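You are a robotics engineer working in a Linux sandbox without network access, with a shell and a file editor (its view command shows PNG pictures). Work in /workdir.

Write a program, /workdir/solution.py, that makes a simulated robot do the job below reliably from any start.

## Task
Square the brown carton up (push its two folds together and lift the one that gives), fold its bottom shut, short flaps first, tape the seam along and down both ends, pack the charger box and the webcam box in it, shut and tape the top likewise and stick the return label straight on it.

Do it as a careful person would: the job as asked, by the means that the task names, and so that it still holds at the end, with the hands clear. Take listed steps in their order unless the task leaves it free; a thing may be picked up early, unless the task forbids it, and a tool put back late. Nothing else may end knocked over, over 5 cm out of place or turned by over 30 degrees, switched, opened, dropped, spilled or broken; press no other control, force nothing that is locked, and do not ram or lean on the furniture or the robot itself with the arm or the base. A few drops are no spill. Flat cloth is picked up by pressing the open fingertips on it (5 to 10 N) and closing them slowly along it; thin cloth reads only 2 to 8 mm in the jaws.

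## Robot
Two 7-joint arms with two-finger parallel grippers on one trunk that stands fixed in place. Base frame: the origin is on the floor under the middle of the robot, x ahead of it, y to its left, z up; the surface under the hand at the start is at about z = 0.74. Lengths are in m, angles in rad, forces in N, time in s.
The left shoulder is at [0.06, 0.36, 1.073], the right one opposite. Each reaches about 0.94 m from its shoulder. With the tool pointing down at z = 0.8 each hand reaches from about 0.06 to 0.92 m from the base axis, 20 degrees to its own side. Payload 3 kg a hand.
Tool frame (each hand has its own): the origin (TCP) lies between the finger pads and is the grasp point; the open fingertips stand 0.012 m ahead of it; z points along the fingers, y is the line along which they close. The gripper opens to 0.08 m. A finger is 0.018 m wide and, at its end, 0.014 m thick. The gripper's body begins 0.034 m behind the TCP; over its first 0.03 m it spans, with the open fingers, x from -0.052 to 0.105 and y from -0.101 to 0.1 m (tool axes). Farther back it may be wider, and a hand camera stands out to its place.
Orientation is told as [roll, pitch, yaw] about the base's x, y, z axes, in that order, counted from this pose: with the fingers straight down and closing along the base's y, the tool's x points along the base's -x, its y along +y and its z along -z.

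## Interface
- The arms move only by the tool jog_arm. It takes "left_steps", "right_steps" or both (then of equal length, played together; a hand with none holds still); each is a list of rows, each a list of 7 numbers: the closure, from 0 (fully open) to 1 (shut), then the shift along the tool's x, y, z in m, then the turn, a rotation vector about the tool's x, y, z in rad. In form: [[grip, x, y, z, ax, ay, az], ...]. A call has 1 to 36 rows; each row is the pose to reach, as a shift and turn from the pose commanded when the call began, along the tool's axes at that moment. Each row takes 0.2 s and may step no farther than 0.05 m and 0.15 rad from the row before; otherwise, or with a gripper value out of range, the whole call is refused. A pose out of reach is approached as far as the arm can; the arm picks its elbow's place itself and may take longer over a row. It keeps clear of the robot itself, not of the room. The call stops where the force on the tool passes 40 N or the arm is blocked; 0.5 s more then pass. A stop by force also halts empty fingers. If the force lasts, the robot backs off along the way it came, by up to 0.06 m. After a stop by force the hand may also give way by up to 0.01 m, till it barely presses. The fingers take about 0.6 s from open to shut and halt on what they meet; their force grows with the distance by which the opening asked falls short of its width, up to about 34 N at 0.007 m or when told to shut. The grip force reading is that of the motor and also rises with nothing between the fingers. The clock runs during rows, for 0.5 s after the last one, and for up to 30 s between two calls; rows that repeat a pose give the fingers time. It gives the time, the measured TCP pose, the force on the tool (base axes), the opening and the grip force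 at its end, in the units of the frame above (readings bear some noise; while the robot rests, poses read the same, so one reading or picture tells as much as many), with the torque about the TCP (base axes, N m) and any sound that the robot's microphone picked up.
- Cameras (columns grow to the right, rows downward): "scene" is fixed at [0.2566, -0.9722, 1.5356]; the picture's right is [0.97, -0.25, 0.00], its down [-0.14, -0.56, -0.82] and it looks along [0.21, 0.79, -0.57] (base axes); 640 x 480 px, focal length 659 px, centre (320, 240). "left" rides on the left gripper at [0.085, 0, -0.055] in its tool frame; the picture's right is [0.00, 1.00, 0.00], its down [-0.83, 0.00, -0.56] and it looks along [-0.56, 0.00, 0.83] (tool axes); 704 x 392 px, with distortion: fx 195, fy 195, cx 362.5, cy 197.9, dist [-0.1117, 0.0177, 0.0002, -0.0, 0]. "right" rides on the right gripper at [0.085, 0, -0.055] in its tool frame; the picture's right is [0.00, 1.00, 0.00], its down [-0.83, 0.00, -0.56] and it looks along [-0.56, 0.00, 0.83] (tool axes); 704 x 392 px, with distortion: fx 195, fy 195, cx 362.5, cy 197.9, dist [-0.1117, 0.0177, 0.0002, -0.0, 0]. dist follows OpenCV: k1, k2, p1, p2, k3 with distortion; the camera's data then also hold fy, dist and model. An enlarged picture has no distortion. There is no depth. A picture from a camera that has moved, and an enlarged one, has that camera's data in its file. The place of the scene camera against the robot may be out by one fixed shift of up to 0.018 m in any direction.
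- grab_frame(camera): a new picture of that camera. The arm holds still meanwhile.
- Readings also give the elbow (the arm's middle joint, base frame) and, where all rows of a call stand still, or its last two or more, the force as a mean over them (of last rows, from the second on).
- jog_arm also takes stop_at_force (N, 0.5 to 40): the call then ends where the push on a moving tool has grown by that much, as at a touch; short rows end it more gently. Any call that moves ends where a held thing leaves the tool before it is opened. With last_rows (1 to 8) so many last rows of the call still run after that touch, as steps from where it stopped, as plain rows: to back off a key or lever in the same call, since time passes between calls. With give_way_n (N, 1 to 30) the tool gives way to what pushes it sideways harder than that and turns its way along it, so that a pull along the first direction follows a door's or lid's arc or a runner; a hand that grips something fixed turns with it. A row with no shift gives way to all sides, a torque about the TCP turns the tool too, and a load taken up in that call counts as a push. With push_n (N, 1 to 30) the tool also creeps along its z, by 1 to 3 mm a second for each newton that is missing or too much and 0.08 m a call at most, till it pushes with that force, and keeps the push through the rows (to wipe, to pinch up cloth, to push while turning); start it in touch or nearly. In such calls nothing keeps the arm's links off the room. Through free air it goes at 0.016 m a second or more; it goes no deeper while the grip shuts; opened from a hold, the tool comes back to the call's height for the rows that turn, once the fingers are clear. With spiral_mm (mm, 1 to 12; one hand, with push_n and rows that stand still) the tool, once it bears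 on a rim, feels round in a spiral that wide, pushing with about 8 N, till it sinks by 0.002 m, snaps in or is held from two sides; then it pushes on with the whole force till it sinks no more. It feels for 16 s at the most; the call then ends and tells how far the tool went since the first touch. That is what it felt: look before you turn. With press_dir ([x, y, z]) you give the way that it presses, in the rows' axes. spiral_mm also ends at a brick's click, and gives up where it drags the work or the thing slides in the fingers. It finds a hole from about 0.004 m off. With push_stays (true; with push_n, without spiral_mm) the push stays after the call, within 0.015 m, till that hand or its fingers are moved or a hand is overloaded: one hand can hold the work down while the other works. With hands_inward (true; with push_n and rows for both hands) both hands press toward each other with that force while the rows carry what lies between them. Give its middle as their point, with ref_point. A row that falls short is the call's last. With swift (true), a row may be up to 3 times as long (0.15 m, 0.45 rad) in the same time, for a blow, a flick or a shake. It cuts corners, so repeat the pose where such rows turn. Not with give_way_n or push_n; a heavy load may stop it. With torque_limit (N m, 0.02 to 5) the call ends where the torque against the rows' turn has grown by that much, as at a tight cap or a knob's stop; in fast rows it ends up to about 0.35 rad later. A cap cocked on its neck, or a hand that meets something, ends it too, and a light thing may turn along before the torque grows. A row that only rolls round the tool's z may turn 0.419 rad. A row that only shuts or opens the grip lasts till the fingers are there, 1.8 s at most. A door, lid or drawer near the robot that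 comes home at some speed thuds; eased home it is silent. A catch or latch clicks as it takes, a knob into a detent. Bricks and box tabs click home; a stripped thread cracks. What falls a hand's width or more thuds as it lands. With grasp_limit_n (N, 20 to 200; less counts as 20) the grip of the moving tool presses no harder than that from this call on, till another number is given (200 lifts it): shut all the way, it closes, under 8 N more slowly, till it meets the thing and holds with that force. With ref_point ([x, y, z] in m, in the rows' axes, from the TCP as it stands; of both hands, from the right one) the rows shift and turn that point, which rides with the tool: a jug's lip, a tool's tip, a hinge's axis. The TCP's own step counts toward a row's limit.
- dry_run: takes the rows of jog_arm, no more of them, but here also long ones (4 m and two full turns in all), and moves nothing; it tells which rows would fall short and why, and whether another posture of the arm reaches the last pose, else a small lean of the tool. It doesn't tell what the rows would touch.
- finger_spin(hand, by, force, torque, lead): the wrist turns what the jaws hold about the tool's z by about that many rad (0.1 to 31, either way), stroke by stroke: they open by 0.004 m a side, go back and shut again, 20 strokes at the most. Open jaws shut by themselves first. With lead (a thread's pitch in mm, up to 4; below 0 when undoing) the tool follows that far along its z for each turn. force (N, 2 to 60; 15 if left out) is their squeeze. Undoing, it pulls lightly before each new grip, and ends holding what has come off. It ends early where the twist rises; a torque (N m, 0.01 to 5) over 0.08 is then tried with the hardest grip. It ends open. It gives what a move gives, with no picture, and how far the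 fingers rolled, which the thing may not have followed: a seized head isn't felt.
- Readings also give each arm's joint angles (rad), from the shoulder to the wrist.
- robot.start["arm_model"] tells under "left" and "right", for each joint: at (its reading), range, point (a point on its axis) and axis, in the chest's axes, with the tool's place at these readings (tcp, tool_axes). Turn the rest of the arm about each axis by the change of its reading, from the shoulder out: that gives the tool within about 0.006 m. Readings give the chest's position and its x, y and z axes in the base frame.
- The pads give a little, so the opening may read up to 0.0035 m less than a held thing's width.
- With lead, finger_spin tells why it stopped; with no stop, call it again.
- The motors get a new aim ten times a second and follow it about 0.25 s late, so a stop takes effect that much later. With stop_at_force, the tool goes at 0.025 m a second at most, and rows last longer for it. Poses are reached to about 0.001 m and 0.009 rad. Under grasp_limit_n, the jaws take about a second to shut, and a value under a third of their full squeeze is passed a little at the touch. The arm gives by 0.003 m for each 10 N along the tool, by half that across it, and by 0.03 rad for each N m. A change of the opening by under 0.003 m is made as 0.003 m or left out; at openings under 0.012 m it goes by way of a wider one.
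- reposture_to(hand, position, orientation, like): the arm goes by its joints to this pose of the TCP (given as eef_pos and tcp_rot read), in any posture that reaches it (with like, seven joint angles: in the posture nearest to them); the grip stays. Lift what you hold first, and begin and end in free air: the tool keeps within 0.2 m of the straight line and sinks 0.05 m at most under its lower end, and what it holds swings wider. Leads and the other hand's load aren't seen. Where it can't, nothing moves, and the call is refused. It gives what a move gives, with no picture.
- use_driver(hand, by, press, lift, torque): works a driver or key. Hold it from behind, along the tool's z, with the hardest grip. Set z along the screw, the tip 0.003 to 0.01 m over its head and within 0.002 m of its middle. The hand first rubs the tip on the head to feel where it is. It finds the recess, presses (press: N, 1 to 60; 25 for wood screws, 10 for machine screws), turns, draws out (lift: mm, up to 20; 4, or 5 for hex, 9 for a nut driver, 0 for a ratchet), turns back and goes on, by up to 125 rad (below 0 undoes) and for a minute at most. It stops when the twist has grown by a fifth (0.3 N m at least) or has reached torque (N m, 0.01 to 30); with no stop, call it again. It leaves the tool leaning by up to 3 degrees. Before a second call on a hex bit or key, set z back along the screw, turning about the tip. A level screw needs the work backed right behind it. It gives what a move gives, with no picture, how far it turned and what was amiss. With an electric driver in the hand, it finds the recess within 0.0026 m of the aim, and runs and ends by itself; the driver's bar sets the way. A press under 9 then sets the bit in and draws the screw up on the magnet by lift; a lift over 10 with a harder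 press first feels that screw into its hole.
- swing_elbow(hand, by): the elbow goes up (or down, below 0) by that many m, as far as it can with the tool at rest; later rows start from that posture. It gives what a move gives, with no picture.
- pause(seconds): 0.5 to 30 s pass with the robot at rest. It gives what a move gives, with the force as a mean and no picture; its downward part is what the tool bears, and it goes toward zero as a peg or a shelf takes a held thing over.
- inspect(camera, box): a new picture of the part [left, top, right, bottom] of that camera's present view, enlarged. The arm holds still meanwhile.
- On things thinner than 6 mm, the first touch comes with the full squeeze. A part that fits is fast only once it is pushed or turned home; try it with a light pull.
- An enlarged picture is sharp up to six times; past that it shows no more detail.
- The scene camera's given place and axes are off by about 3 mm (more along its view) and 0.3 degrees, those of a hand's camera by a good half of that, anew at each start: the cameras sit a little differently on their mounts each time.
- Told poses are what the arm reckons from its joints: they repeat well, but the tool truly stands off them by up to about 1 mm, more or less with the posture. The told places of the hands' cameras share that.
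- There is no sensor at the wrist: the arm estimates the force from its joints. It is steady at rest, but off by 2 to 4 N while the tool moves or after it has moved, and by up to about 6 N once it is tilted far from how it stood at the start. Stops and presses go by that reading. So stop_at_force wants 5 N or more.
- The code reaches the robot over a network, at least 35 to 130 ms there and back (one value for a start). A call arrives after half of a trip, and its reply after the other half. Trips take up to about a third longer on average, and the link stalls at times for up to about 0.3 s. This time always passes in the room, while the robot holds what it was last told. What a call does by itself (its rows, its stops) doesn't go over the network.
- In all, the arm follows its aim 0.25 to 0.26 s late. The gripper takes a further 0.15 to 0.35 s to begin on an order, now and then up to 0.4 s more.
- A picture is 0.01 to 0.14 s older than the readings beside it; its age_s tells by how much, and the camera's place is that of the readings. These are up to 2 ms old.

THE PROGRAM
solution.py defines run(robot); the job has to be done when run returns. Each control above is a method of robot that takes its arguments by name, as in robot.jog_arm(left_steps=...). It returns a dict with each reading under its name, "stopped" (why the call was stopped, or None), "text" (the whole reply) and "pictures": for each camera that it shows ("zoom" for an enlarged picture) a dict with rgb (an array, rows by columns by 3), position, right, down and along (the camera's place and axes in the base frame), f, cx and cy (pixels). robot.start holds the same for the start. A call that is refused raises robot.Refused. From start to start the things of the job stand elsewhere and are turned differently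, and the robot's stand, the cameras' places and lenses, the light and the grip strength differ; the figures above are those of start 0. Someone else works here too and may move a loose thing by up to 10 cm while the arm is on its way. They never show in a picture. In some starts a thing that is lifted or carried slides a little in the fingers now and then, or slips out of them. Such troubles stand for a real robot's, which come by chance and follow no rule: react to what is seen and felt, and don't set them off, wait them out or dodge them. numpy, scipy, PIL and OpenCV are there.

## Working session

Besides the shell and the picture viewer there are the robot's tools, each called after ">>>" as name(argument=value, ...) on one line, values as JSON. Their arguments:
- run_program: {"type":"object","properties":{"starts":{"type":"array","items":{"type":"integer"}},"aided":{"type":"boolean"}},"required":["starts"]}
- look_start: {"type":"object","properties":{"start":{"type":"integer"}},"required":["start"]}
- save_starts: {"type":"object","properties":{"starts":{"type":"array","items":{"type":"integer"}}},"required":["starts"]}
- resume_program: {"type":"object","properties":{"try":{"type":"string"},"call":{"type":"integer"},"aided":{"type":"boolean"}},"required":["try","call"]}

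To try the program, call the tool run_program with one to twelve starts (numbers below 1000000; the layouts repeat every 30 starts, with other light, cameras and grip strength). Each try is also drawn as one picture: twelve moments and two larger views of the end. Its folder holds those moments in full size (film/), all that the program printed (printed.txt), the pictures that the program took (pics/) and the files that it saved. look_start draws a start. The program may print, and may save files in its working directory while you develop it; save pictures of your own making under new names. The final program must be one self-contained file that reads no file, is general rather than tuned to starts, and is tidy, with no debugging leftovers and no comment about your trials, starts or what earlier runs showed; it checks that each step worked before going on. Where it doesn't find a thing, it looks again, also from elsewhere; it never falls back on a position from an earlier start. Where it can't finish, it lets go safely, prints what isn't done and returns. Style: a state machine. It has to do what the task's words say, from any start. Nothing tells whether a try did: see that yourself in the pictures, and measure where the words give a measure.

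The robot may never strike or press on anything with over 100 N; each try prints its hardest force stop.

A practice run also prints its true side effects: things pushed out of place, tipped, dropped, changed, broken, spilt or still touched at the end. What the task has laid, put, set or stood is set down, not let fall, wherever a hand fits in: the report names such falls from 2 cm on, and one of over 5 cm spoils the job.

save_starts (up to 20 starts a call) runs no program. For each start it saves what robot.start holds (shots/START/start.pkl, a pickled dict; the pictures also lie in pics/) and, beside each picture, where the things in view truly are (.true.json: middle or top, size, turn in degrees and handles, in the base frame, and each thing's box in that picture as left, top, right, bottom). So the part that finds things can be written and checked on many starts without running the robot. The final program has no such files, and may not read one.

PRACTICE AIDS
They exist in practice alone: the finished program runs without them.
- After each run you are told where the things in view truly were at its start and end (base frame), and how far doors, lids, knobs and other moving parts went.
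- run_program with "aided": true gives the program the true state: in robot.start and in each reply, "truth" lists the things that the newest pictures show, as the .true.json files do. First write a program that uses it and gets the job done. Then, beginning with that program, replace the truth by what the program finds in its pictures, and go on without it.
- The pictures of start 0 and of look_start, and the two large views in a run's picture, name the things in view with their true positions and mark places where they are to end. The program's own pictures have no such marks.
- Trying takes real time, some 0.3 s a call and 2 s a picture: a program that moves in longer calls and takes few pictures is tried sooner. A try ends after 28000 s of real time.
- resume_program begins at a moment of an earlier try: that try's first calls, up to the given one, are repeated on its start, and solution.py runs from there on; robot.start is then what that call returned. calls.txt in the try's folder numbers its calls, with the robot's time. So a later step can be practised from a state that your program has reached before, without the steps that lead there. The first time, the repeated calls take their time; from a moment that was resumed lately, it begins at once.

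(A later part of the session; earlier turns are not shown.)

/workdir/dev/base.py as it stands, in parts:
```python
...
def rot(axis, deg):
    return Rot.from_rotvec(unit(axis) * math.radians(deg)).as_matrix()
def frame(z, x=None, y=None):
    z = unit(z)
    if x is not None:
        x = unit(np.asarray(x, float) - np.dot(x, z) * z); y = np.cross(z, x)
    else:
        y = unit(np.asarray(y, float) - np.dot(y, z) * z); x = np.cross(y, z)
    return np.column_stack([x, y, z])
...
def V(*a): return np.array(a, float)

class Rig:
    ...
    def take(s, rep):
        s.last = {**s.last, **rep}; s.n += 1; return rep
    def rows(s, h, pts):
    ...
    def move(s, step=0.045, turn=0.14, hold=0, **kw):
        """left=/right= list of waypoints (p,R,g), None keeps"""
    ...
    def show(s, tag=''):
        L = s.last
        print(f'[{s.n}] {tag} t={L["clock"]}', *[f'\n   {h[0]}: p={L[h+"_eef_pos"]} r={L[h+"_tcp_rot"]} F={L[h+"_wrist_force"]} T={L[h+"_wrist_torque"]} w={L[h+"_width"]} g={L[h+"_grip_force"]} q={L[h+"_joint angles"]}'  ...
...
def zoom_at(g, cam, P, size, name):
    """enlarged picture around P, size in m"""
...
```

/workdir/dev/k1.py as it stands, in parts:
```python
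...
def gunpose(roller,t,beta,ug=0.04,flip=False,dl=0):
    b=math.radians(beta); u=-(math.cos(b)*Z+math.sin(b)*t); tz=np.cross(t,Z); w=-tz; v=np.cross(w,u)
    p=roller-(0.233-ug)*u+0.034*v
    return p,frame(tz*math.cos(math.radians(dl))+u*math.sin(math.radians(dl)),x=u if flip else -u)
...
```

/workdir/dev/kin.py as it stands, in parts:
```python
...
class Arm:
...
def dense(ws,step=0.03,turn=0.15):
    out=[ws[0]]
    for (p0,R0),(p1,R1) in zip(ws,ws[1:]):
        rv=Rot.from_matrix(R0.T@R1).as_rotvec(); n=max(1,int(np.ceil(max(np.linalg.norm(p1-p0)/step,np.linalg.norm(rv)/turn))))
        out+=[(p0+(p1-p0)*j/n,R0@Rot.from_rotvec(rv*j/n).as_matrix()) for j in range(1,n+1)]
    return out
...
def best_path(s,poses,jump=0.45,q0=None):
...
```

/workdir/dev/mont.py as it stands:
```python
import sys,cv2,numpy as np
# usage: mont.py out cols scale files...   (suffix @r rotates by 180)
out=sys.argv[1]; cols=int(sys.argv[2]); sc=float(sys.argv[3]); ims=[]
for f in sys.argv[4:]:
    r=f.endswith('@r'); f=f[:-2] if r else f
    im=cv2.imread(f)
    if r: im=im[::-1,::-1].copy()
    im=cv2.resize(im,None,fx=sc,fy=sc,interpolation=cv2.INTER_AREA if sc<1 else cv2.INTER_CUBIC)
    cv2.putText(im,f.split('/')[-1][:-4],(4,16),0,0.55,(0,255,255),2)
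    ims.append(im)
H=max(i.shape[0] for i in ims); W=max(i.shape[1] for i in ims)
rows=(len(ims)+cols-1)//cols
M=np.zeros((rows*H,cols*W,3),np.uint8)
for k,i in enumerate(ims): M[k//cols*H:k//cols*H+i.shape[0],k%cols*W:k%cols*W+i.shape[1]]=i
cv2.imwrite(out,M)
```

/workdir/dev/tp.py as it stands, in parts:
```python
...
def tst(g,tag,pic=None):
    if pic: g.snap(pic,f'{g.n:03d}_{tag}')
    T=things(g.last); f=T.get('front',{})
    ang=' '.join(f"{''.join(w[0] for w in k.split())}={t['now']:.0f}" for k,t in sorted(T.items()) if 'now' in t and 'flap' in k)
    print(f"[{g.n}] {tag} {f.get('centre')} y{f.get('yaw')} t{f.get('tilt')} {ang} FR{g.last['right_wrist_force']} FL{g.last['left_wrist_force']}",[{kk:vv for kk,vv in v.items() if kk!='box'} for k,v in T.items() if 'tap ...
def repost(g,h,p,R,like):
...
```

View /workdir/tmp/a.png

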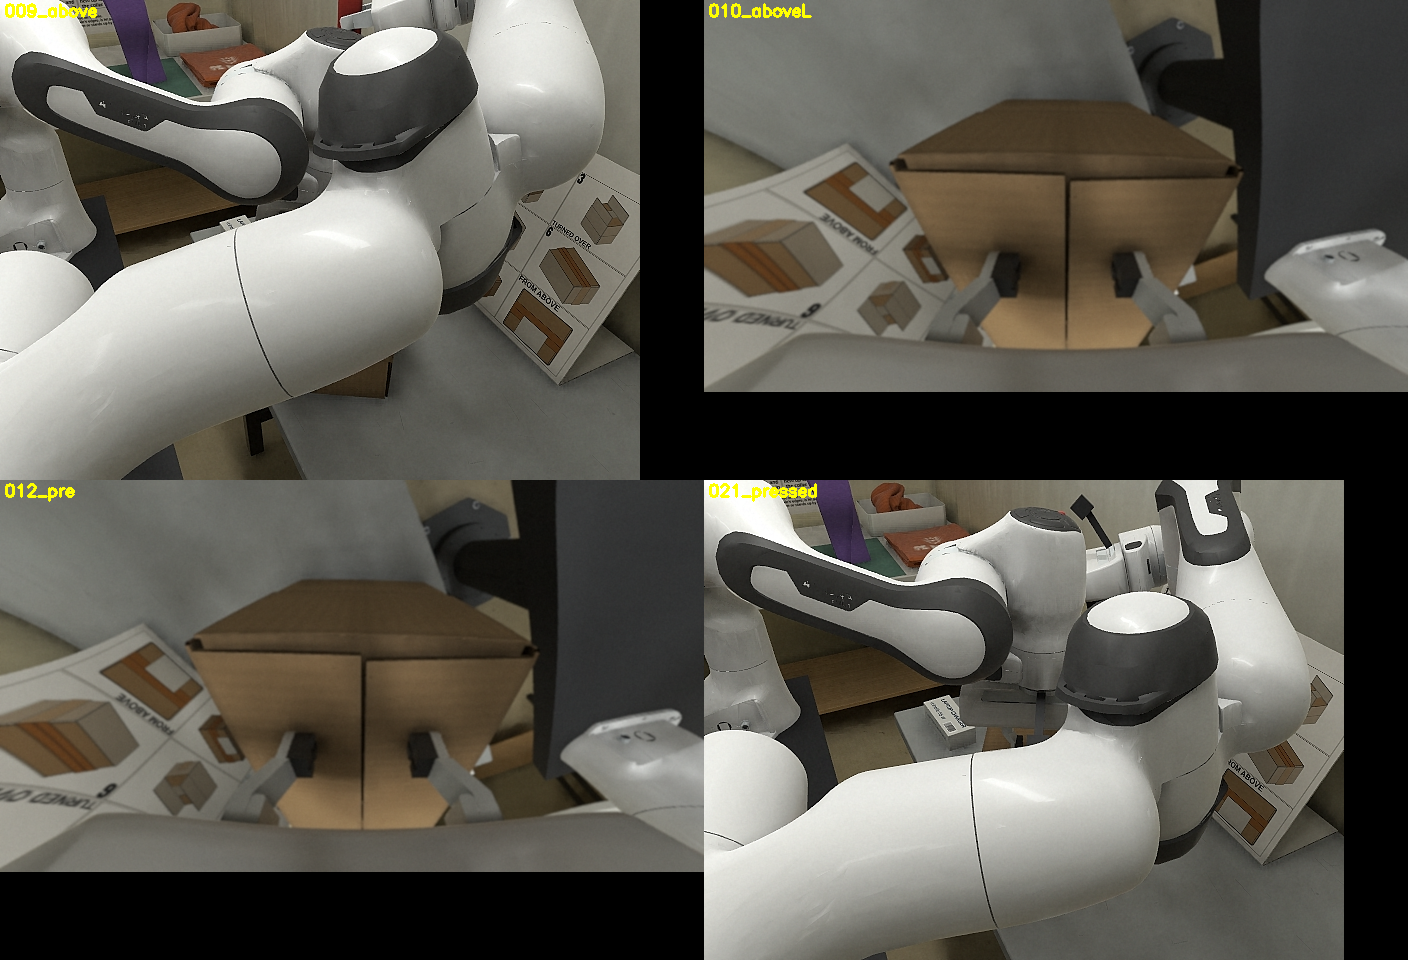

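```bash
cd /workdir/dev; cat > k6.py <<'E'
from col import *
from k1 import gunpose
import sys
a=Arm('right')
for dl,flip in ((0,False),(20,False),(-20,False),(0,True),(30,True),(60,True)):
   for yaw in (-30,0,20,40,60,90,120,150):
    t=rot(Z,yaw)@Y
    res=[]; best=None
    for c in (V(0.45,-0.1,0),V(0.52,-0.1,0),V(0.45,-0.22,0),V(0.52,-0.22,0)):
      for H in (0.107,0.18):
        top=c+V(0,0,0.74+H); k=dict(flip=flip,dl=dl,ug=0.03)
        ws=[gunpose(top-0.125*t-0.05*Z,t,-10,**k),gunpose(top-0.125*t+0.0125*Z,t,-10,**k),gunpose(top+0.0125*Z,t,10,**k),gunpose(top+0.125*t+0.0125*Z,t,48,**k),gunpose(top+0.125*t-0.06*Z,t,48,**k),gunpose(top+0.135*t-0.06*Z,t,25,**k)]
        sc,Q,E=best_path(a,dense(ws,0.05,0.25),jump=0.6)
        res.append(f'{sc:5.2f}' if E is not None else f' -{Q:2d}-')
        if E is not None and best is None: best=(Q[0],Q[-4])
    print(dl,flip,yaw,*res, *(best or []),flush=True)
E
time python k6.py
```

```text
142 9.296148609072336e-05
0 False -30  - 5-  - 5-  0.05  0.05  - 9-  - 9-  0.04  0.08 [ 2.61  0.88 -1.74  2.94 -1.51  0.68 -0.13] [ 0.66  0.9   0.43  1.41 -1.9   1.69 -1.76]
0 False 0  0.03  0.03  - 2-  - 0-  - 3-  - 0-  - 2-  - 0- [-0.69 -1.62  1.9   2.92 -2.77  0.47  1.69] [ 0.46  0.6   0.81  2.11 -2.14  1.67 -1.54]
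0 False 20  - 3-  - 3-  - 3-  - 3-  - 5-  -14-  - 5-  - 6-
0 False 40  - 6-  - 7-  - 7-  - 7-  - 9-  - 9-  -10-  -10-
0 False 60  -10-  -10-  -12-  -11-  -11-  -11-  0.02  -12- [ 1.93 -0.81 -2.02  2.1   1.38  0.83  0.76] [ 1.54 -1.57 -1.91  2.98  2.66  0.35 -2.26]
0 False 90  -10-  -10-  -12-  -12-  -10-  -10-  -12-  -12-
0 False 120  0.23  0.23  0.42  0.41  0.42  0.42  0.59  0.59 [ 0.28  0.77 -0.07  1.52  1.41  1.81  1.  ] [ 1.52  0.8  -1.63  2.8   1.02  2.44 -0.99]
0 False 150  0.71  0.77  - 0-  - 0-  0.86  0.83  0.50  0.62 [ 0.42  1.01 -0.05  1.09  1.23  2.14  1.09] [-0.6   0.31  0.42  2.31  0.37  2.05 -0.53]
20 False -30  - 5-  - 4-  0.05  0.05  - 0-  - 6-  0.13  0.10 [-0.52 -0.92  1.08  2.95 -1.61  0.24 -0.32] [ 0.37  1.43  1.34  1.12 -2.52  2.17 -2.09]
20 False 0  0.04  0.14  0.06  0.27  0.09  0.16  0.11  0.30 [-2.31  0.67  2.3   2.99 -2.82  0.68 -0.51] [ 0.1   1.52  1.52  2.02 -2.73  2.32 -2.11]
20 False 20  0.14  0.32  0.17  0.37  0.18  0.30  0.30  0.42 [-1.84  1.57  1.41  2.73 -2.72  0.55 -1.85] [-0.05  1.37  1.5   2.38 -2.63  2.15 -2.04]
20 False 40  0.26  0.39  0.25  0.46  0.08  0.17  0.08  0.22 [ 1.64 -1.36 -1.77  2.36 -2.5   0.09 -2.  ] [ 1.67 -0.02 -0.33  2.61 -2.04  1.04 -1.37]
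20 False 60  0.02  0.16  -15-  0.14  -10-  -13-  -11-  -13- [ 1.8  -1.55 -1.78  2.34 -1.2   0.2  -3.48] [ 1.03 -0.34  0.31  2.92 -2.45  0.83 -1.13]
20 False 90  -12-  -12-  0.06  0.07  - 9-  -10-  -10-  -11- [ 0.19  0.61 -0.07  1.64  1.37  1.33  1.12] [-1.55  1.24  1.69  2.97  2.71  0.13 -1.8 ]
20 False 120  0.01  0.02  0.20  0.20  0.28  0.29  0.42  0.42 [ 0.31  0.68 -0.04  1.51  1.13  1.62  1.07] [ 1.77  1.1  -1.95  3.02  1.24  2.48 -0.77]
20 False 150  0.63  0.64  - 0-  - 0-  0.79  0.81  0.68  0.52 [0.32 0.9  0.19 1.14 0.81 1.9  1.09] [-1.98 -0.65  1.68  2.41  0.71  2.21 -1.01]
-20 False -30  - 2-  - 0-  0.12  0.09  - 8-  - 1-  0.01  0.00 [-0.83 -0.74  1.84  2.84 -1.43  1.22  0.04] [ 0.59  0.85  0.43  1.63 -2.26  1.68 -1.64]
-20 False 0  0.08  0.08  0.18  0.17 -0.10  - 3-  0.14  0.05 [-0.7  -1.6   1.98  2.92 -1.96  0.59  1.05] [-1.23 -0.64  2.35  2.17 -2.04  1.18 -1.06]
-20 False 20  0.14  0.05  0.14  0.05  0.07  0.05  0.21  0.05 [-1.76  1.45  1.22  2.78  2.2   0.94 -0.77] [-0.37  1.52  1.25  2.51  2.68  1.6  -2.21]
-20 False 40  0.22  0.05  0.25  0.05  0.05  0.02  0.19  0.13 [-1.49  1.2   1.3   2.54  2.02  0.88 -0.25] [-0.58  1.39  1.23  2.73  2.55  1.29 -2.04]
-20 False 60  0.15  0.13  0.27  0.27  - 9-  - 9-  0.03  0.04 [ 1.97 -0.97 -1.97  2.32  1.77  1.01  0.23] [ 2.2  -1.41 -1.89  2.89  2.26  0.79 -1.83]
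-20 False 90  -11-  -11-  0.08  0.03  0.08  0.04  0.22  0.18 [-2.45 -0.98  2.39  1.72  2.44  2.12  1.07] [-1.43  0.81  1.42  2.93  1.16  1.07 -0.53]
-20 False 120  0.41  0.40  0.60  0.57  0.52  0.51  0.68  0.66 [ 0.32  0.88 -0.12  1.54  1.71  2.04  0.98] [ 1.24  0.68 -1.23  2.61  0.82  2.45 -1.13]
-20 False 150  0.62  0.74  - 0-  0.26  0.71  0.64  0.44  0.59 [0.32 1.1  0.11 1.14 1.4  2.2  1.17] [-1.2   1.    1.1   2.21  0.11  2.14  0.04]
0 True -30  - 5-  - 5- -0.00 -0.00  - 9-  - 9-  - 9- -0.11 [ 2.66  1.7  -0.97  3.01  0.97  0.16  1.38] [ 1.23  0.9  -0.41  1.4  -1.37  1.31  1.41]
0 True 0  -11-  -12-  - 2-  - 0-  - 3-  - 0-  - 2-  - 0-
0 True 20  - 3-  - 3-  - 3-  - 3-  - 5-  -14-  - 5-  - 6-
0 True 40  - 6-  - 7-  - 7-  - 7-  - 8-  - 9-  - 9-  -10-
0 True 60  -10-  -10-  -11-  -11-  -10-  -11-  -11-  -12-
0 True 90  -10-  -10-  -12-  -12-  -10-  -10-  -12-  -12-
0 True 120  0.11  0.12  0.29  0.29  0.27  0.27  0.43  0.43 [ 0.24  0.77 -0.    1.52  1.38  1.79 -2.14] [ 0.9  -0.33 -1.19  2.92  0.73  1.62 -3.53]
0 True 150  0.64  0.68  - 0-  - 0-  0.60  0.67  0.50  0.63 [ 0.4   1.01 -0.02  1.1   1.21  2.12 -2.04] [-1.52  1.05  1.31  2.35  0.04  1.88 -2.98]
30 True -30  - 4-  - 3-  0.06  0.06  - 0-  - 5-  0.13  0.02 [ 2.57  1.37 -1.36  2.95  1.62  0.29  0.33] [ 1.01  1.12 -0.14  0.79 -1.03  1.69  1.07]
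30 True 0  0.14  0.22  0.25  0.37  0.18  0.17  0.30  0.38 [ 2.5   0.81 -1.99  2.89  2.71  0.4  -1.8 ] [ 1.81  0.62 -0.73  1.85 -0.98  1.1   1.29]
30 True 20  0.36  0.39  0.45  0.53  0.29  0.24  0.36  0.42 [ 0.25 -0.24 -0.09  2.67  2.5   0.4  -2.5 ] [-0.64 -0.79  1.8   2.26 -0.9   0.57  1.26]
30 True 40  0.32  0.40  0.43  0.48  0.20  0.25  0.25  0.35 [ 1.67 -1.11 -1.8   2.39 -2.05  0.04  0.88] [-0.06 -0.09  1.4   2.55 -1.77  0.93  1.62]
30 True 60  0.20  0.29  0.23  0.30  -10-  0.01  -14-  0.04 [ 1.09  0.23 -1.02  2.3   1.69  1.01 -2.07] [ 0.07 -1.4   1.79  2.69  2.58  0.14 -1.83]
30 True 90  -11-  -12-  -13-  0.01  - 9-  - 9-  -10-  -11- [ 2.33 -1.17 -1.72  1.66 -0.14  0.89 -1.16] [ 1.4  -1.14 -1.1   2.99 -2.8   0.08  0.88]
30 True 120  -12-  -13-  0.04  0.08  0.03  0.07  0.17  0.20 [ 0.29  0.9  -0.04  1.08  0.99  1.66 -1.9 ] [-0.69 -0.52  0.51  2.99  1.23  1.68 -3.55]
30 True 150  0.42  0.44  - 0-  - 0-  0.62  0.65  0.62  0.53 [ 0.27  0.84  0.33  1.19  0.6   1.78 -2.02] [ 1.16 -1.3  -1.59  2.62 -0.22  1.51 -2.71]
60 True -30  - 2-  -12-  -11-  -11-  - 3-  - 0-  0.06  0.15 [ 0.69 -0.94 -0.98  2.97 -1.47  0.71  1.48] [ 1.16  1.08 -0.77  0.97 -0.18  1.72  0.86]
60 True 0  0.16  0.23  0.37  0.40  0.18  0.24  0.39  0.43 [ 1.07 -0.93 -1.17  2.87 -1.46  0.6   1.14] [ 1.19  0.66 -0.05  1.44 -0.78  1.6   1.12]
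60 True 20  0.39  0.44  0.59  0.63  0.29  0.41  0.48  0.57 [ 1.4  -1.16 -1.43  2.64 -1.43  0.75  0.69] [ 1.3   0.37 -0.02  1.91 -0.93  1.35  1.14]
60 True 40  0.43  0.53  0.58  0.66  0.19  0.26  0.32  0.37 [-1.48  1.11  1.6   2.42 -1.14  0.7   0.18] [ 0.02  1.1   1.65  2.3  -1.76  2.07  1.26]
60 True 60  0.25  0.30  0.35  0.37  - 9-  -14-  0.03  0.03 [-1.84 -0.33  1.96  2.16  1.08  0.95 -1.54] [ 0.11 -1.46  1.65  2.75  1.05  0.59 -0.46]
60 True 90  -10-  -11-  0.06  -12-  - 9-  -10-  -10-  -11- [ 0.11  0.58  0.18  1.5   0.5   1.13 -1.49] [ 0.35 -0.82  1.06  2.95  2.76  0.09 -3.05]
60 True 120  -10-  -11-  -11-  - 3-  -11-  -13-  -12-  -14-
60 True 150  0.13  0.17  - 3-  - 0-  0.33  0.37  0.49  0.52 [ 0.09  0.74  0.72  1.38 -0.01  1.49 -1.83] [-2.36  1.58  1.62  2.91 -0.62  1.25 -2.45]
real	0m42.994s
user	0m42.041s
sys	0m0.357s
```

```bash
cd /workdir; tail -1 runs/023_start16/calls.txt; python - <<'E'
s=open('dev/tp.py').read()
s=s.replace("""FR{g.last['right_wrist_force']} FL""","""FR{g.last['right_wrist_force']}{g.last['right_wrist_torque']} FL""").replace(",[k for k in g.last if 'leant' in k])",")").replace("'flap' in k","'flap' in k and ('front' in k or 'back' in k)")
open('dev/tp.py','w').write(s)
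E
cat > dev/e7.py <<'E'
def run(robot):
    g=Rig(robot); g.grip['left']=0.38
    c=V(0.439,-0.117,0.9205); a=V(0.5,0.866,0); t=-a; DL=15
    gp=lambda s,z,b: gunpose(c+s*a+z*Z,t,b,0.04,DL)
    print(g.last['text'][-600:])
    for s,z,b in ((0.120,-0.05,-10),(0.120,-0.04,-10),(0.120,-0.025,-10),(0.120,-0.01,-10),(0.120,0,-10),(0.117,0.008,-10),(0.110,0.0125,-10),(0.10,0.012,-10),(0.08,0.0115,-10),(0.06,0.011,-10)):
        g.move(right=gp(s,z,b),step=0.004); tst(g,f'{s},{z},{b}')
    tst(g,'half','scene')
    print(g.last['text'][-600:])
    p,R=g.cmd['left']
    g.move(left=(p+0.03*Z,),step=0.01); tst(g,'lifted','left')
E
cat dev/base.py dev/sq.py dev/sq2.py dev/fl.py dev/tp.py dev/e7.py > solution.py
```

```text
98 192.5 s grab_frame
```

>>> resume_program(try="runs/023_start16", call=98, aided=true)

```text
start 16: the program ran to its end; ended at 207 s after 13 calls; force stops 0; side effects: tape gun is still touched; picture: runs/024_start16/film.png
truly, at the start (base frame, m): brown carton middle [0.47, -0.055, 0.742], turned -90.0 degrees; charger box middle [0.385, 0.165, 0.758], turned -86.0 degrees; brown carton inside top [0.425, -0.055, 0.818], turned -90.0 degrees; webcam box middle [0.491, 0.202, 0.76], turned 108.0 degrees; return label middle [0.65, 0.185, 0.815], turned -90.0 degrees; carton leaflet middle [0.759, -0.13, 0.882], turned -90.0 degrees; brown carton back top flap middle [0.559, -0.205, 0.751], turned to 0.0 degrees (shut 90.0, open 0.0); brown carton front top flap middle [0.559, -0.055, 0.742], turned to 0.0 degrees (shut 90.0, open 0.0); brown carton back wall middle [0.47, -0.205, 0.751], turned to 178.0 degrees (shut 90.0, open 0.0); brown carton left top flap middle [0.555, -0.02, 0.748], turned to 0.0 degrees (shut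 90.0, open 0.0); label feeder middle [0.676, 0.185, 0.777], turned -90.0 degrees; brown carton right top flap middle [0.555, -0.24, 0.744], turned to -0.0 degrees (shut 90.0, open 0.0); brown carton left wall middle [0.47, -0.02, 0.748], turned to 2.0 degrees (shut 90.0, open 0.0); brown carton right wall middle [0.47, -0.24, 0.744], turned to 2.0 degrees (shut 90.0, open 0.0); brown carton back bottom flap middle [0.381, -0.205, 0.751], turned to 0.0 degrees (shut 90.0, open 0.0); brown carton front bottom flap middle [0.381, -0.055, 0.742], turned to 0.0 degrees (shut 90.0, open 0.0)
truly, at the end (base frame, m): brown carton middle [0.372, -0.081, 0.866], turned -120.0 degrees; charger box middle [0.385, 0.165, 0.758], turned -86.0 degrees; brown carton inside top [0.439, -0.119, 0.911], turned -120.0 degrees; webcam box middle [0.491, 0.202, 0.76], turned 108.0 degrees; return label middle [0.65, 0.185, 0.815], turned -90.0 degrees; brown carton right bottom flap middle [0.403, -0.184, 0.913], turned to 89.6 degrees (shut 90.0, open 0.0); brown carton back bottom flap middle [0.472, -0.139, 0.918], turned to 87.9 degrees (shut 90.0, open 0.0); brown carton front bottom flap middle [0.406, -0.1, 0.918], turned to 88.1 degrees (shut 90.0, open 0.0); red tape gun middle [0.505, -0.001, 1.062], turned -122.0 degrees; brown carton right wall middle [0.384, -0.217, 0.866], turned to 89.7 degrees (shut 90.0, open 0.0); brown carton back wall middle [0.506, -0.158, 0.866], turned to 90.3 degrees (shut 90.0, open 0.0); brown carton right top flap middle [0.383, -0.217, 0.782], turned to -0.0 degrees (shut 90.0, open 0.0); carton leaflet middle [0.759, -0.13, 0.882], turned -90.0 degrees; label feeder middle [0.676, 0.185, 0.777], turned -90.0 degrees
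truly, parts that move: brown carton back top flap turns from 90 (shut) to 0 (open) degrees: 0 at the start, 0 to 1.7 on the way, 1.4 at the end; brown carton front top flap turns from 90 (shut) to 0 (open) degrees: 0 at the start, 0 to 1.4 on the way, 0.7 at the end; brown carton back wall turns from 90 (shut) to 0 (open) degrees: 178 at the start, 90.3 to 178 on the way, 90.3 at the end; brown carton left top flap turns from 90 (shut) to 0 (open) degrees: 0 at the start, 0 to 0 on the way, 0 at the end; brown carton right top flap turns from 90 (shut) to 0 (open) degrees: -0 at the start, -0 to -0 on the way, -0 at the end; brown carton left wall turns from 90 (shut) to 0 (open) degrees: 2 at the start, 2 to 89.7 on the way, 89.7 at the end; brown carton right wall turns from 90 (shut) to 0 (open) degrees: 2 at the start, 2 to 89.7 on the way, 89.7 at the end; brown carton back bottom flap turns from 90 (shut) to 0 (open) degrees: 0 at the start, 0 to 89.5 on the way, 87.9 at the end
taken
[1] 0.12,-0.05,-10 [0.374, -0.08, 0.866] y-120.0 t90 bbf=86 btf=2 fbf=86 FR[4.4, 7.5, -6.8][0.77, -0.14, 0.16] FL[1.7, -3.2, 7.2] [] {'heard': 'rip'}
[2] 0.12,-0.04,-10 [0.374, -0.08, 0.866] y-120.0 t90 bbf=86 btf=2 fbf=86 FR[3.2, 6.5, -7.8][0.9, -0.16, 0.05] FL[1.7, -2.9, 7.4] [] {'heard': 'rip'}
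[3] 0.12,-0.025,-10 [0.374, -0.08, 0.866] y-120.0 t90 bbf=86 btf=2 fbf=86 FR[4.2, 6.3, -7.1][0.76, -0.22, -0.04] FL[1.5, -2.8, 7.4] [] {'heard': 'rip'}
[4] 0.12,-0.01,-10 [0.374, -0.08, 0.866] y-120.0 t90 bbf=86 btf=2 fbf=86 FR[2.2, 7.4, -8.0][0.77, -0.13, 0.0] FL[1.6, -2.9, 7.4] [] {'heard': 'rip'}
[5] 0.12,0,-10 [0.374, -0.08, 0.866] y-120.0 t90 bbf=86 btf=2 fbf=86 FR[3.3, 5.1, -5.4][0.64, -0.25, -0.1] FL[1.1, -2.8, 7.6] [] {'heard': 'rip'}
[6] 0.117,0.008,-10 [0.374, -0.08, 0.866] y-120.0 t90 bbf=86 btf=2 fbf=86 FR[1.5, 4.6, -8.4][0.45, 0.12, 0.07] FL[1.4, -2.7, 7.3] [] {'heard': 'rip'}
[7] 0.11,0.0125,-10 [0.373, -0.081, 0.866] y-120.0 t90 bbf=87 btf=2 fbf=88 FR[1.8, 5.3, -5.5][0.45, 0.19, 0.12] FL[1.8, -2.9, 5.3] [] {'heard': 'rip'}
[8] 0.1,0.012,-10 [0.372, -0.081, 0.866] y-120.0 t90 bbf=88 btf=1 fbf=88 FR[1.7, 4.1, -1.1][-0.04, 0.53, 0.18] FL[2.0, -2.5, 5.0] [] {'heard': 'rip'}
[9] 0.08,0.0115,-10 [0.372, -0.081, 0.866] y-120.0 t90 bbf=88 btf=1 fbf=88 FR[1.8, 4.3, -0.3][-0.12, 0.41, 0.21] FL[1.9, -2.6, 5.0] [] {'heard': 'rip'}
[10] 0.06,0.011,-10 [0.372, -0.081, 0.866] y-120.0 t90 bbf=88 btf=1 fbf=88 FR[0.7, 4.8, -1.3][-0.13, 0.43, 0.14] FL[1.8, -2.9, 4.9] [] {'heard': 'rip'}
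[11] half [0.372, -0.081, 0.866] y-120.0 t90 bbf=88 btf=1 fbf=88 FR[0.7, 4.8, -1.3][-0.13, 0.43, 0.14] FL[1.8, -2.9, 4.9] [] {'heard': 'rip'}
taken
[13] lifted [0.372, -0.081, 0.866] y-120.0 t90 bbf=88 btf=1 fbf=88 FR[0.7, 4.6, -1.3][-0.16, 0.43, 0.13] FL[-0.3, -0.2, -2.5] [] {'heard': 'rip'}
```

```bash
cd /workdir; ls runs/024_start16 runs/024_start16/film; python dev/mont.py tmp/a.png 2 1 runs/024_start16/0*.png
```

```text
runs/024_start16:
010_half.png
012_lifted.png
calls.txt
film
film.png
pics
printed.txt
solution.py

runs/024_start16/film:
00_157s.png
01_167s.png
02_167s.png
03_177s.png
04_187s.png
05_187s.png
06_193s.png
07_193s.png
08_204s.png
09_206s.png
10_206s.png
11_207s.png
```

View /workdir/tmp/a.png

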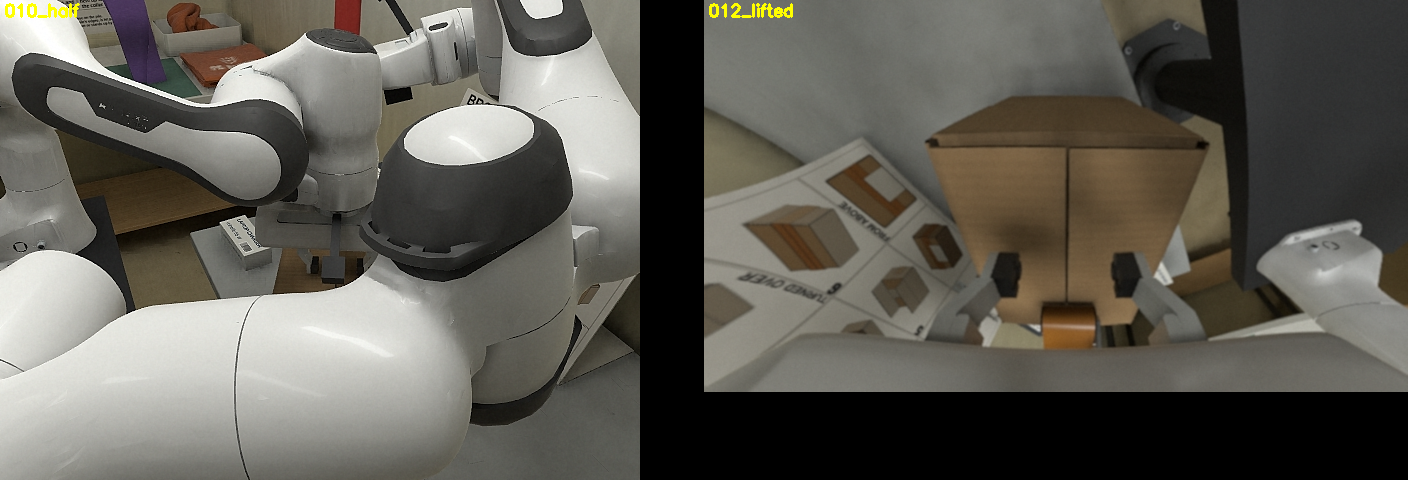

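```bash
cd /workdir; tail -1 runs/024_start16/calls.txt; python - <<'E'
s=open('dev/base.py').read()
s=s.replace("s.last = {**s.last, **rep}; s.n += 1; return rep","""s.last = {**s.last, 'heard': None, **rep}; s.n += 1
        for k in rep:
            if 'leant' in k: print('!!', s.n, k)
        return rep""")
open('dev/base.py','w').write(s)
E
cat > dev/e7.py <<'E'
def run(robot):
    g=Rig(robot); g.grip['left']=0.38
    c=V(0.439,-0.119,0.9205); a=V(0.5,0.866,0); t=-a; DL=15; f=np.cross(a,Z)
    gp=lambda s,z,b: gunpose(c+s*a+z*Z,t,b,0.04,DL)
    g.cmd['right']=gp(0.062,0.011,-10)
    p,R=g.cmd['left']
    g.move(left=[(p-0.12*f+0.02*Z,),(V(0.3,0.1,1.0),)],step=0.03)
    g.move(left=(V(0.33,0.1,1.0),frame(V(0.0,-0.5,-0.87),x=V(0,-1,0)))); tst(g,'away','left')
    for s,z,b in ((0.03,0.012,0),(0.0,0.012,10),(-0.04,0.012,25),(-0.08,0.012,40),(-0.105,0.012,48),(-0.117,0.009,50),(-0.123,0.0,50),(-0.124,-0.015,50),(-0.124,-0.03,50),(-0.124,-0.05,50),(-0.124,-0.06,50),(-0.124,-0.06,40),(-0.124,-0.06,30),(-0.126,-0.06,20)):
        g.move(right=gp(s,z,b),step=0.005,turn=0.05); tst(g,f'{s},{z},{b}','left' if s==-0.08 else None)
    tst(g,'end','scene')
    g.move(right=gp(-0.16,-0.06,20),step=0.005,turn=0.05); tst(g,'off','scene')
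    g.move(right=gp(-0.22,0.05,20),step=0.01,turn=0.05); tst(g,'off2','scene'); tst(g,'off2','left'); g.show()
E
cat dev/base.py dev/sq.py dev/sq2.py dev/fl.py dev/tp.py dev/e7.py > solution.py
```

```text
111 207.1 s grab_frame
```

>>> resume_program(try="runs/024_start16", call=111, aided=true)

```text
start 16: the program ran to its end; ended at 250 s after 24 calls; force stops 0; side effects: tape gun is still touched; picture: runs/025_start16/film.png
truly, at the start (base frame, m): brown carton middle [0.47, -0.055, 0.742], turned -90.0 degrees; charger box middle [0.385, 0.165, 0.758], turned -86.0 degrees; brown carton inside top [0.425, -0.055, 0.818], turned -90.0 degrees; webcam box middle [0.491, 0.202, 0.76], turned 108.0 degrees; return label middle [0.65, 0.185, 0.815], turned -90.0 degrees; carton leaflet middle [0.759, -0.13, 0.882], turned -90.0 degrees; brown carton back top flap middle [0.559, -0.205, 0.751], turned to 0.0 degrees (shut 90.0, open 0.0); brown carton front top flap middle [0.559, -0.055, 0.742], turned to 0.0 degrees (shut 90.0, open 0.0); brown carton back wall middle [0.47, -0.205, 0.751], turned to 178.0 degrees (shut 90.0, open 0.0); brown carton left top flap middle [0.555, -0.02, 0.748], turned to 0.0 degrees (shut 90.0, open 0.0); label feeder middle [0.676, 0.185, 0.777], turned -90.0 degrees; brown carton right top flap middle [0.555, -0.24, 0.744], turned to -0.0 degrees (shut 90.0, open 0.0); brown carton left wall middle [0.47, -0.02, 0.748], turned to 2.0 degrees (shut 90.0, open 0.0); brown carton right wall middle [0.47, -0.24, 0.744], turned to 2.0 degrees (shut 90.0, open 0.0); brown carton back bottom flap middle [0.381, -0.205, 0.751], turned to 0.0 degrees (shut 90.0, open 0.0); brown carton front bottom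 flap middle [0.381, -0.055, 0.742], turned to 0.0 degrees (shut 90.0, open 0.0)
truly, at the end (base frame, m): brown carton middle [0.383, -0.062, 0.866], turned -119.0 degrees; charger box middle [0.385, 0.165, 0.758], turned -86.0 degrees; brown carton inside top [0.45, -0.099, 0.911], turned -119.0 degrees; webcam box middle [0.491, 0.202, 0.76], turned 108.0 degrees; return label middle [0.65, 0.185, 0.815], turned -90.0 degrees; red tape gun middle [0.328, -0.308, 1.123], turned 61.0 degrees; brown carton front bottom flap middle [0.417, -0.08, 0.918], turned to 88.1 degrees (shut 90.0, open 0.0); brown carton left bottom flap middle [0.486, -0.035, 0.914], turned to 89.6 degrees (shut 90.0, open 0.0); brown carton left wall middle [0.505, -0.002, 0.866], turned to 89.7 degrees (shut 90.0, open 0.0); brown carton back bottom flap middle [0.484, -0.119, 0.919], turned to 87.9 degrees (shut 90.0, open 0.0); brown carton front top flap middle [0.384, -0.062, 0.778], turned to 0.8 degrees (shut 90.0, open 0.0); brown carton right bottom flap middle [0.415, -0.164, 0.914], turned to 89.6 degrees (shut 90.0, open 0.0); brown carton back wall middle [0.517, -0.137, 0.866], turned to 90.3 degrees (shut 90.0, open 0.0); brown carton right wall middle [0.396, -0.197, 0.866], turned to 89.7 degrees (shut 90.0, open 0.0); brown carton back top flap middle [0.516, -0.137, 0.778], turned to 1.3 degrees (shut 90.0, open 0.0); brown carton right top flap middle [0.396, -0.197, 0.782], turned to -0.0 degrees (shut 90.0, open 0.0)
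truly, parts that move: brown carton back top flap turns from 90 (shut) to 0 (open) degrees: 0 at the start, 0 to 1.3 on the way, 1.3 at the end; brown carton front top flap turns from 90 (shut) to 0 (open) degrees: 0 at the start, 0 to 0.8 on the way, 0.8 at the end; brown carton back wall turns from 90 (shut) to 0 (open) degrees: 178 at the start, 90.3 to 178 on the way, 90.3 at the end; brown carton left top flap turns from 90 (shut) to 0 (open) degrees: 0 at the start, 0 to 0 on the way, 0 at the end; brown carton right top flap turns from 90 (shut) to 0 (open) degrees: -0 at the start, -0 to -0 on the way, -0 at the end; brown carton left wall turns from 90 (shut) to 0 (open) degrees: 2 at the start, 2 to 89.7 on the way, 89.7 at the end; brown carton right wall turns from 90 (shut) to 0 (open) degrees: 2 at the start, 2 to 89.7 on the way, 89.7 at the end; brown carton back bottom flap turns from 90 (shut) to 0 (open) degrees: 0 at the start, 0 to 88 on the way, 87.9 at the end
[0.28, 0.31, 0.06] FL[-0.2, -0.2, -1.0] [] {'heard': None}
[9] -0.105,0.012,48 [0.372, -0.081, 0.866] y-120.0 t90 bbf=88 fbf=88 ftf=1 FR[0.9, 2.8, -8.4][0.1, 0.44, 0.06] FL[0.0, 0.8, -0.2] [] {'heard': None}
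[10] -0.117,0.009,50 [0.372, -0.081, 0.866] y-120.0 t90 bbf=88 fbf=88 ftf=1 FR[-0.2, 3.2, -8.2][0.22, 0.37, -0.04] FL[0.6, 1.2, -0.1] [] {'heard': None}
[11] -0.123,0.0,50 [0.372, -0.081, 0.866] y-120.0 t90 bbf=88 fbf=88 ftf=1 FR[-0.3, 3.3, -8.6][0.11, 0.32, 0.01] FL[0.6, 1.4, -0.2] [] {'heard': None}
[12] -0.124,-0.015,50 [0.374, -0.079, 0.866] y-120.0 t90 bbf=88 fbf=88 ftf=1 FR[1.6, 3.0, -8.6][0.2, 0.38, 0.25] FL[0.7, 1.4, -0.3] [] {'heard': None}
[13] -0.124,-0.03,50 [0.374, -0.079, 0.866] y-120.0 t90 bbf=88 fbf=88 ftf=1 FR[0.4, 2.0, -6.8][0.21, 0.19, -0.06] FL[-0.5, 1.5, -0.1] [] {'heard': None}
[14] -0.124,-0.05,50 [0.374, -0.079, 0.866] y-120.0 t90 bbf=88 fbf=88 ftf=1 FR[1.7, 4.0, -6.8][-0.06, 0.24, 0.22] FL[-0.4, 1.7, -0.1] [] {'heard': None}
[15] -0.124,-0.06,50 [0.374, -0.079, 0.866] y-120.0 t90 bbf=88 fbf=88 ftf=1 FR[-0.4, 3.3, -8.4][0.06, 0.35, -0.01] FL[-0.5, 1.7, -0.1] [] {'heard': None}
[16] -0.124,-0.06,40 [0.374, -0.078, 0.866] y-120.0 t90 bbf=88 fbf=88 ftf=1 FR[-0.2, 3.0, -8.3][0.17, 0.36, -0.05] FL[-1.2, 0.9, 0.0] [] {'heard': None}
[17] -0.124,-0.06,30 [0.377, -0.073, 0.866] y-119.0 t90 bbf=88 fbf=88 ftf=1 FR[-0.7, 4.0, -7.7][0.03, 0.23, 0.17] FL[-2.3, 0.6, -0.9] [] {'heard': None}
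[18] -0.126,-0.06,20 [0.383, -0.062, 0.866] y-119.0 t90 bbf=88 fbf=88 ftf=1 FR[0.4, 3.7, -8.3][0.14, 0.35, 0.2] FL[-0.2, 0.1, 0.2] [] {'heard': None}
[19] end [0.383, -0.062, 0.866] y-119.0 t90 bbf=88 fbf=88 ftf=1 FR[0.4, 3.7, -8.3][0.14, 0.35, 0.2] FL[-0.2, 0.1, 0.2] [] {'heard': None}
[21] off [0.383, -0.062, 0.866] y-119.0 t90 bbf=88 fbf=88 ftf=1 FR[2.2, 3.7, -7.7][0.18, 0.42, 0.18] FL[-0.2, -0.4, -0.1] [] {'heard': None}
[23] off2 [0.383, -0.062, 0.866] y-119.0 t90 bbf=88 btf=1 fbf=88 ftf=1 FR[1.9, 4.2, -7.9][0.12, 0.47, 0.2] FL[0.7, -0.4, -0.1] [] {'heard': None}
[24] off2 [0.383, -0.062, 0.866] y-119.0 t90 bbf=88 btf=1 fbf=88 ftf=1 FR[1.9, 4.2, -7.9][0.12, 0.47, 0.2] FL[0.7, -0.4, -0.1] [] {'heard': None}
[24]  t=249.6 
   l: p=[0.3298, 0.1005, 0.9996] r=[-0.002, 0.525, 1.572] F=[0.7, -0.4, -0.1] T=[0.26, 0.31, -0.21] w=0.0493 g=0.1 q=[-0.302, -0.902, 0.923, 2.829, 1.346, 1.183, 1.307] 
   r: p=[0.3119, -0.3385, 1.1677] r=[0.943, 1.141, 0.374] F=[1.9, 4.2, -7.9] T=[0.12, 0.47, 0.2] w=0.0219 g=34.0 q=[1.279, -1.194, -1.255, 2.344, 0.194, 1.97, 1.054]
```

```bash
cd /workdir; head -9 runs/025_start16/printed.txt | cut -c1-250; python dev/mont.py tmp/a.png 2 1 runs/025_start16/0*.png
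```

```text
[3] away [0.372, -0.081, 0.866] y-120.0 t90 bbf=88 fbf=88 ftf=1 FR[1.6, 4.2, 0.0][-0.27, 0.46, 0.14] FL[1.3, -0.4, -2.8] [] {'heard': None}
[4] 0.03,0.012,0 [0.372, -0.081, 0.866] y-120.0 t90 bbf=88 fbf=88 ftf=1 FR[1.1, 5.2, -1.8][0.15, 0.5, 0.28] FL[2.0, 1.1, -2.1] [] {'heard': 'rip, rip'}
[5] 0.0,0.012,10 [0.372, -0.081, 0.866] y-120.0 t90 bbf=88 fbf=88 ftf=1 FR[2.1, 4.3, -4.1][0.23, 0.43, 0.25] FL[1.5, -0.4, -3.4] [] {'heard': 'rip, rip'}
[6] -0.04,0.012,25 [0.372, -0.081, 0.866] y-120.0 t90 bbf=88 fbf=88 ftf=1 FR[2.2, 4.1, -4.4][0.36, 0.33, 0.22] FL[0.4, -0.6, -1.6] [] {'heard': 'rip'}
[8] -0.08,0.012,40 [0.372, -0.081, 0.866] y-120.0 t90 bbf=88 fbf=88 ftf=1 FR[2.5, 3.3, -6.0][0.28, 0.31, 0.06] FL[-0.2, -0.2, -1.0] [] {'heard': None}
[9] -0.105,0.012,48 [0.372, -0.081, 0.866] y-120.0 t90 bbf=88 fbf=88 ftf=1 FR[0.9, 2.8, -8.4][0.1, 0.44, 0.06] FL[0.0, 0.8, -0.2] [] {'heard': None}
[10] -0.117,0.009,50 [0.372, -0.081, 0.866] y-120.0 t90 bbf=88 fbf=88 ftf=1 FR[-0.2, 3.2, -8.2][0.22, 0.37, -0.04] FL[0.6, 1.2, -0.1] [] {'heard': None}
[11] -0.123,0.0,50 [0.372, -0.081, 0.866] y-120.0 t90 bbf=88 fbf=88 ftf=1 FR[-0.3, 3.3, -8.6][0.11, 0.32, 0.01] FL[0.6, 1.4, -0.2] [] {'heard': None}
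[12] -0.124,-0.015,50 [0.374, -0.079, 0.866] y-120.0 t90 bbf=88 fbf=88 ftf=1 FR[1.6, 3.0, -8.6][0.2, 0.38, 0.25] FL[0.7, 1.4, -0.3] [] {'heard': None}
```

View /workdir/tmp/a.png

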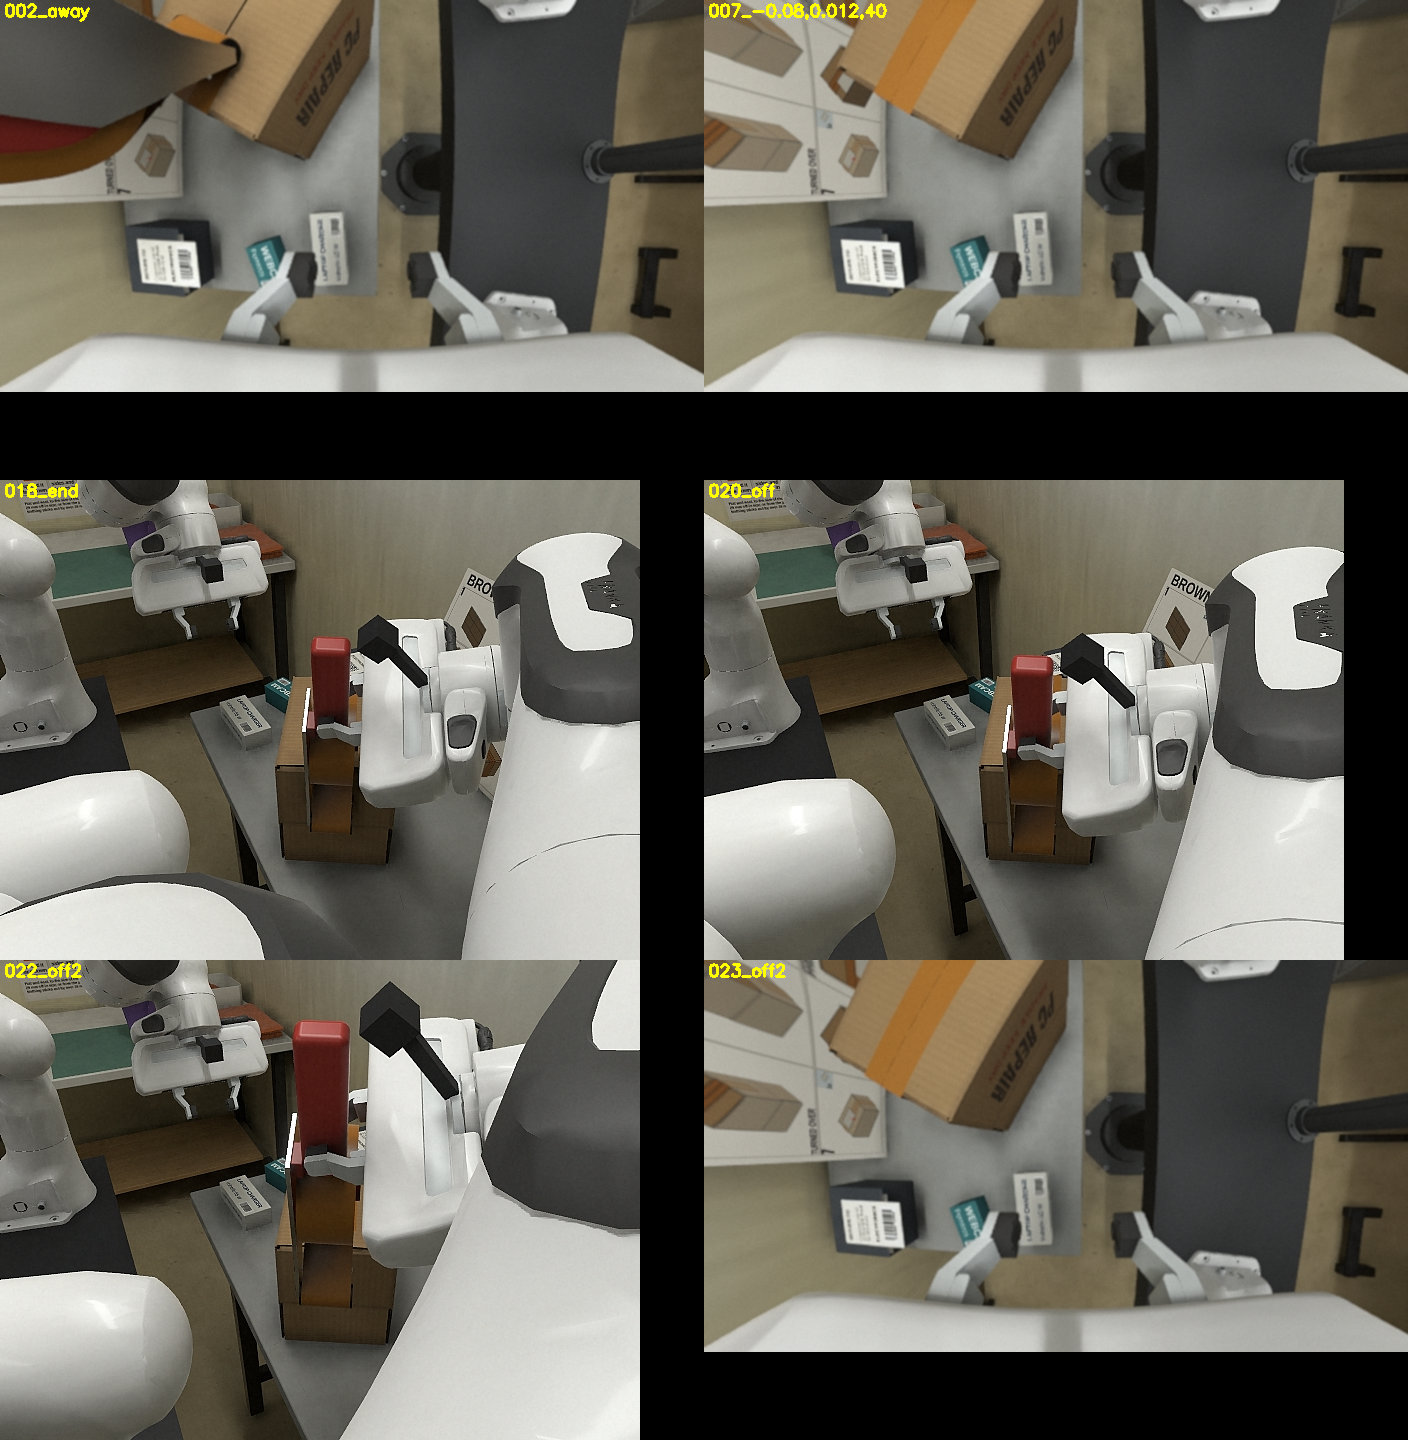

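```bash
cd /workdir; tail -1 runs/025_start16/calls.txt; cat > dev/e7.py <<'E'
def run(robot):
    g=Rig(robot); g.grip['left']=0.38
    c=V(0.45,-0.099,0.9205); a=V(0.485,0.875,0); t=-a; DL=15; f=np.cross(a,Z)
    p,R=g.cmd['right']
    g.move(left=(V(0.42,-0.02,1.08),frame(V(0.0,-0.5,-0.87),x=V(0,-1,0)))); tst(g,'l','left')
    g.move(right=(p+V(0.15,-0.2,0.1),),step=0.02); tst(g,'away','scene')
    zoom_at(g,'scene',c-0.08*a-0.02*Z,0.35,'z')
    tst(g,'l','left')
    print(g.last['text'][-1500:])
E
cat dev/base.py dev/sq.py dev/sq2.py dev/fl.py dev/tp.py dev/e7.py > solution.py
```

```text
135 249.8 s grab_frame
```

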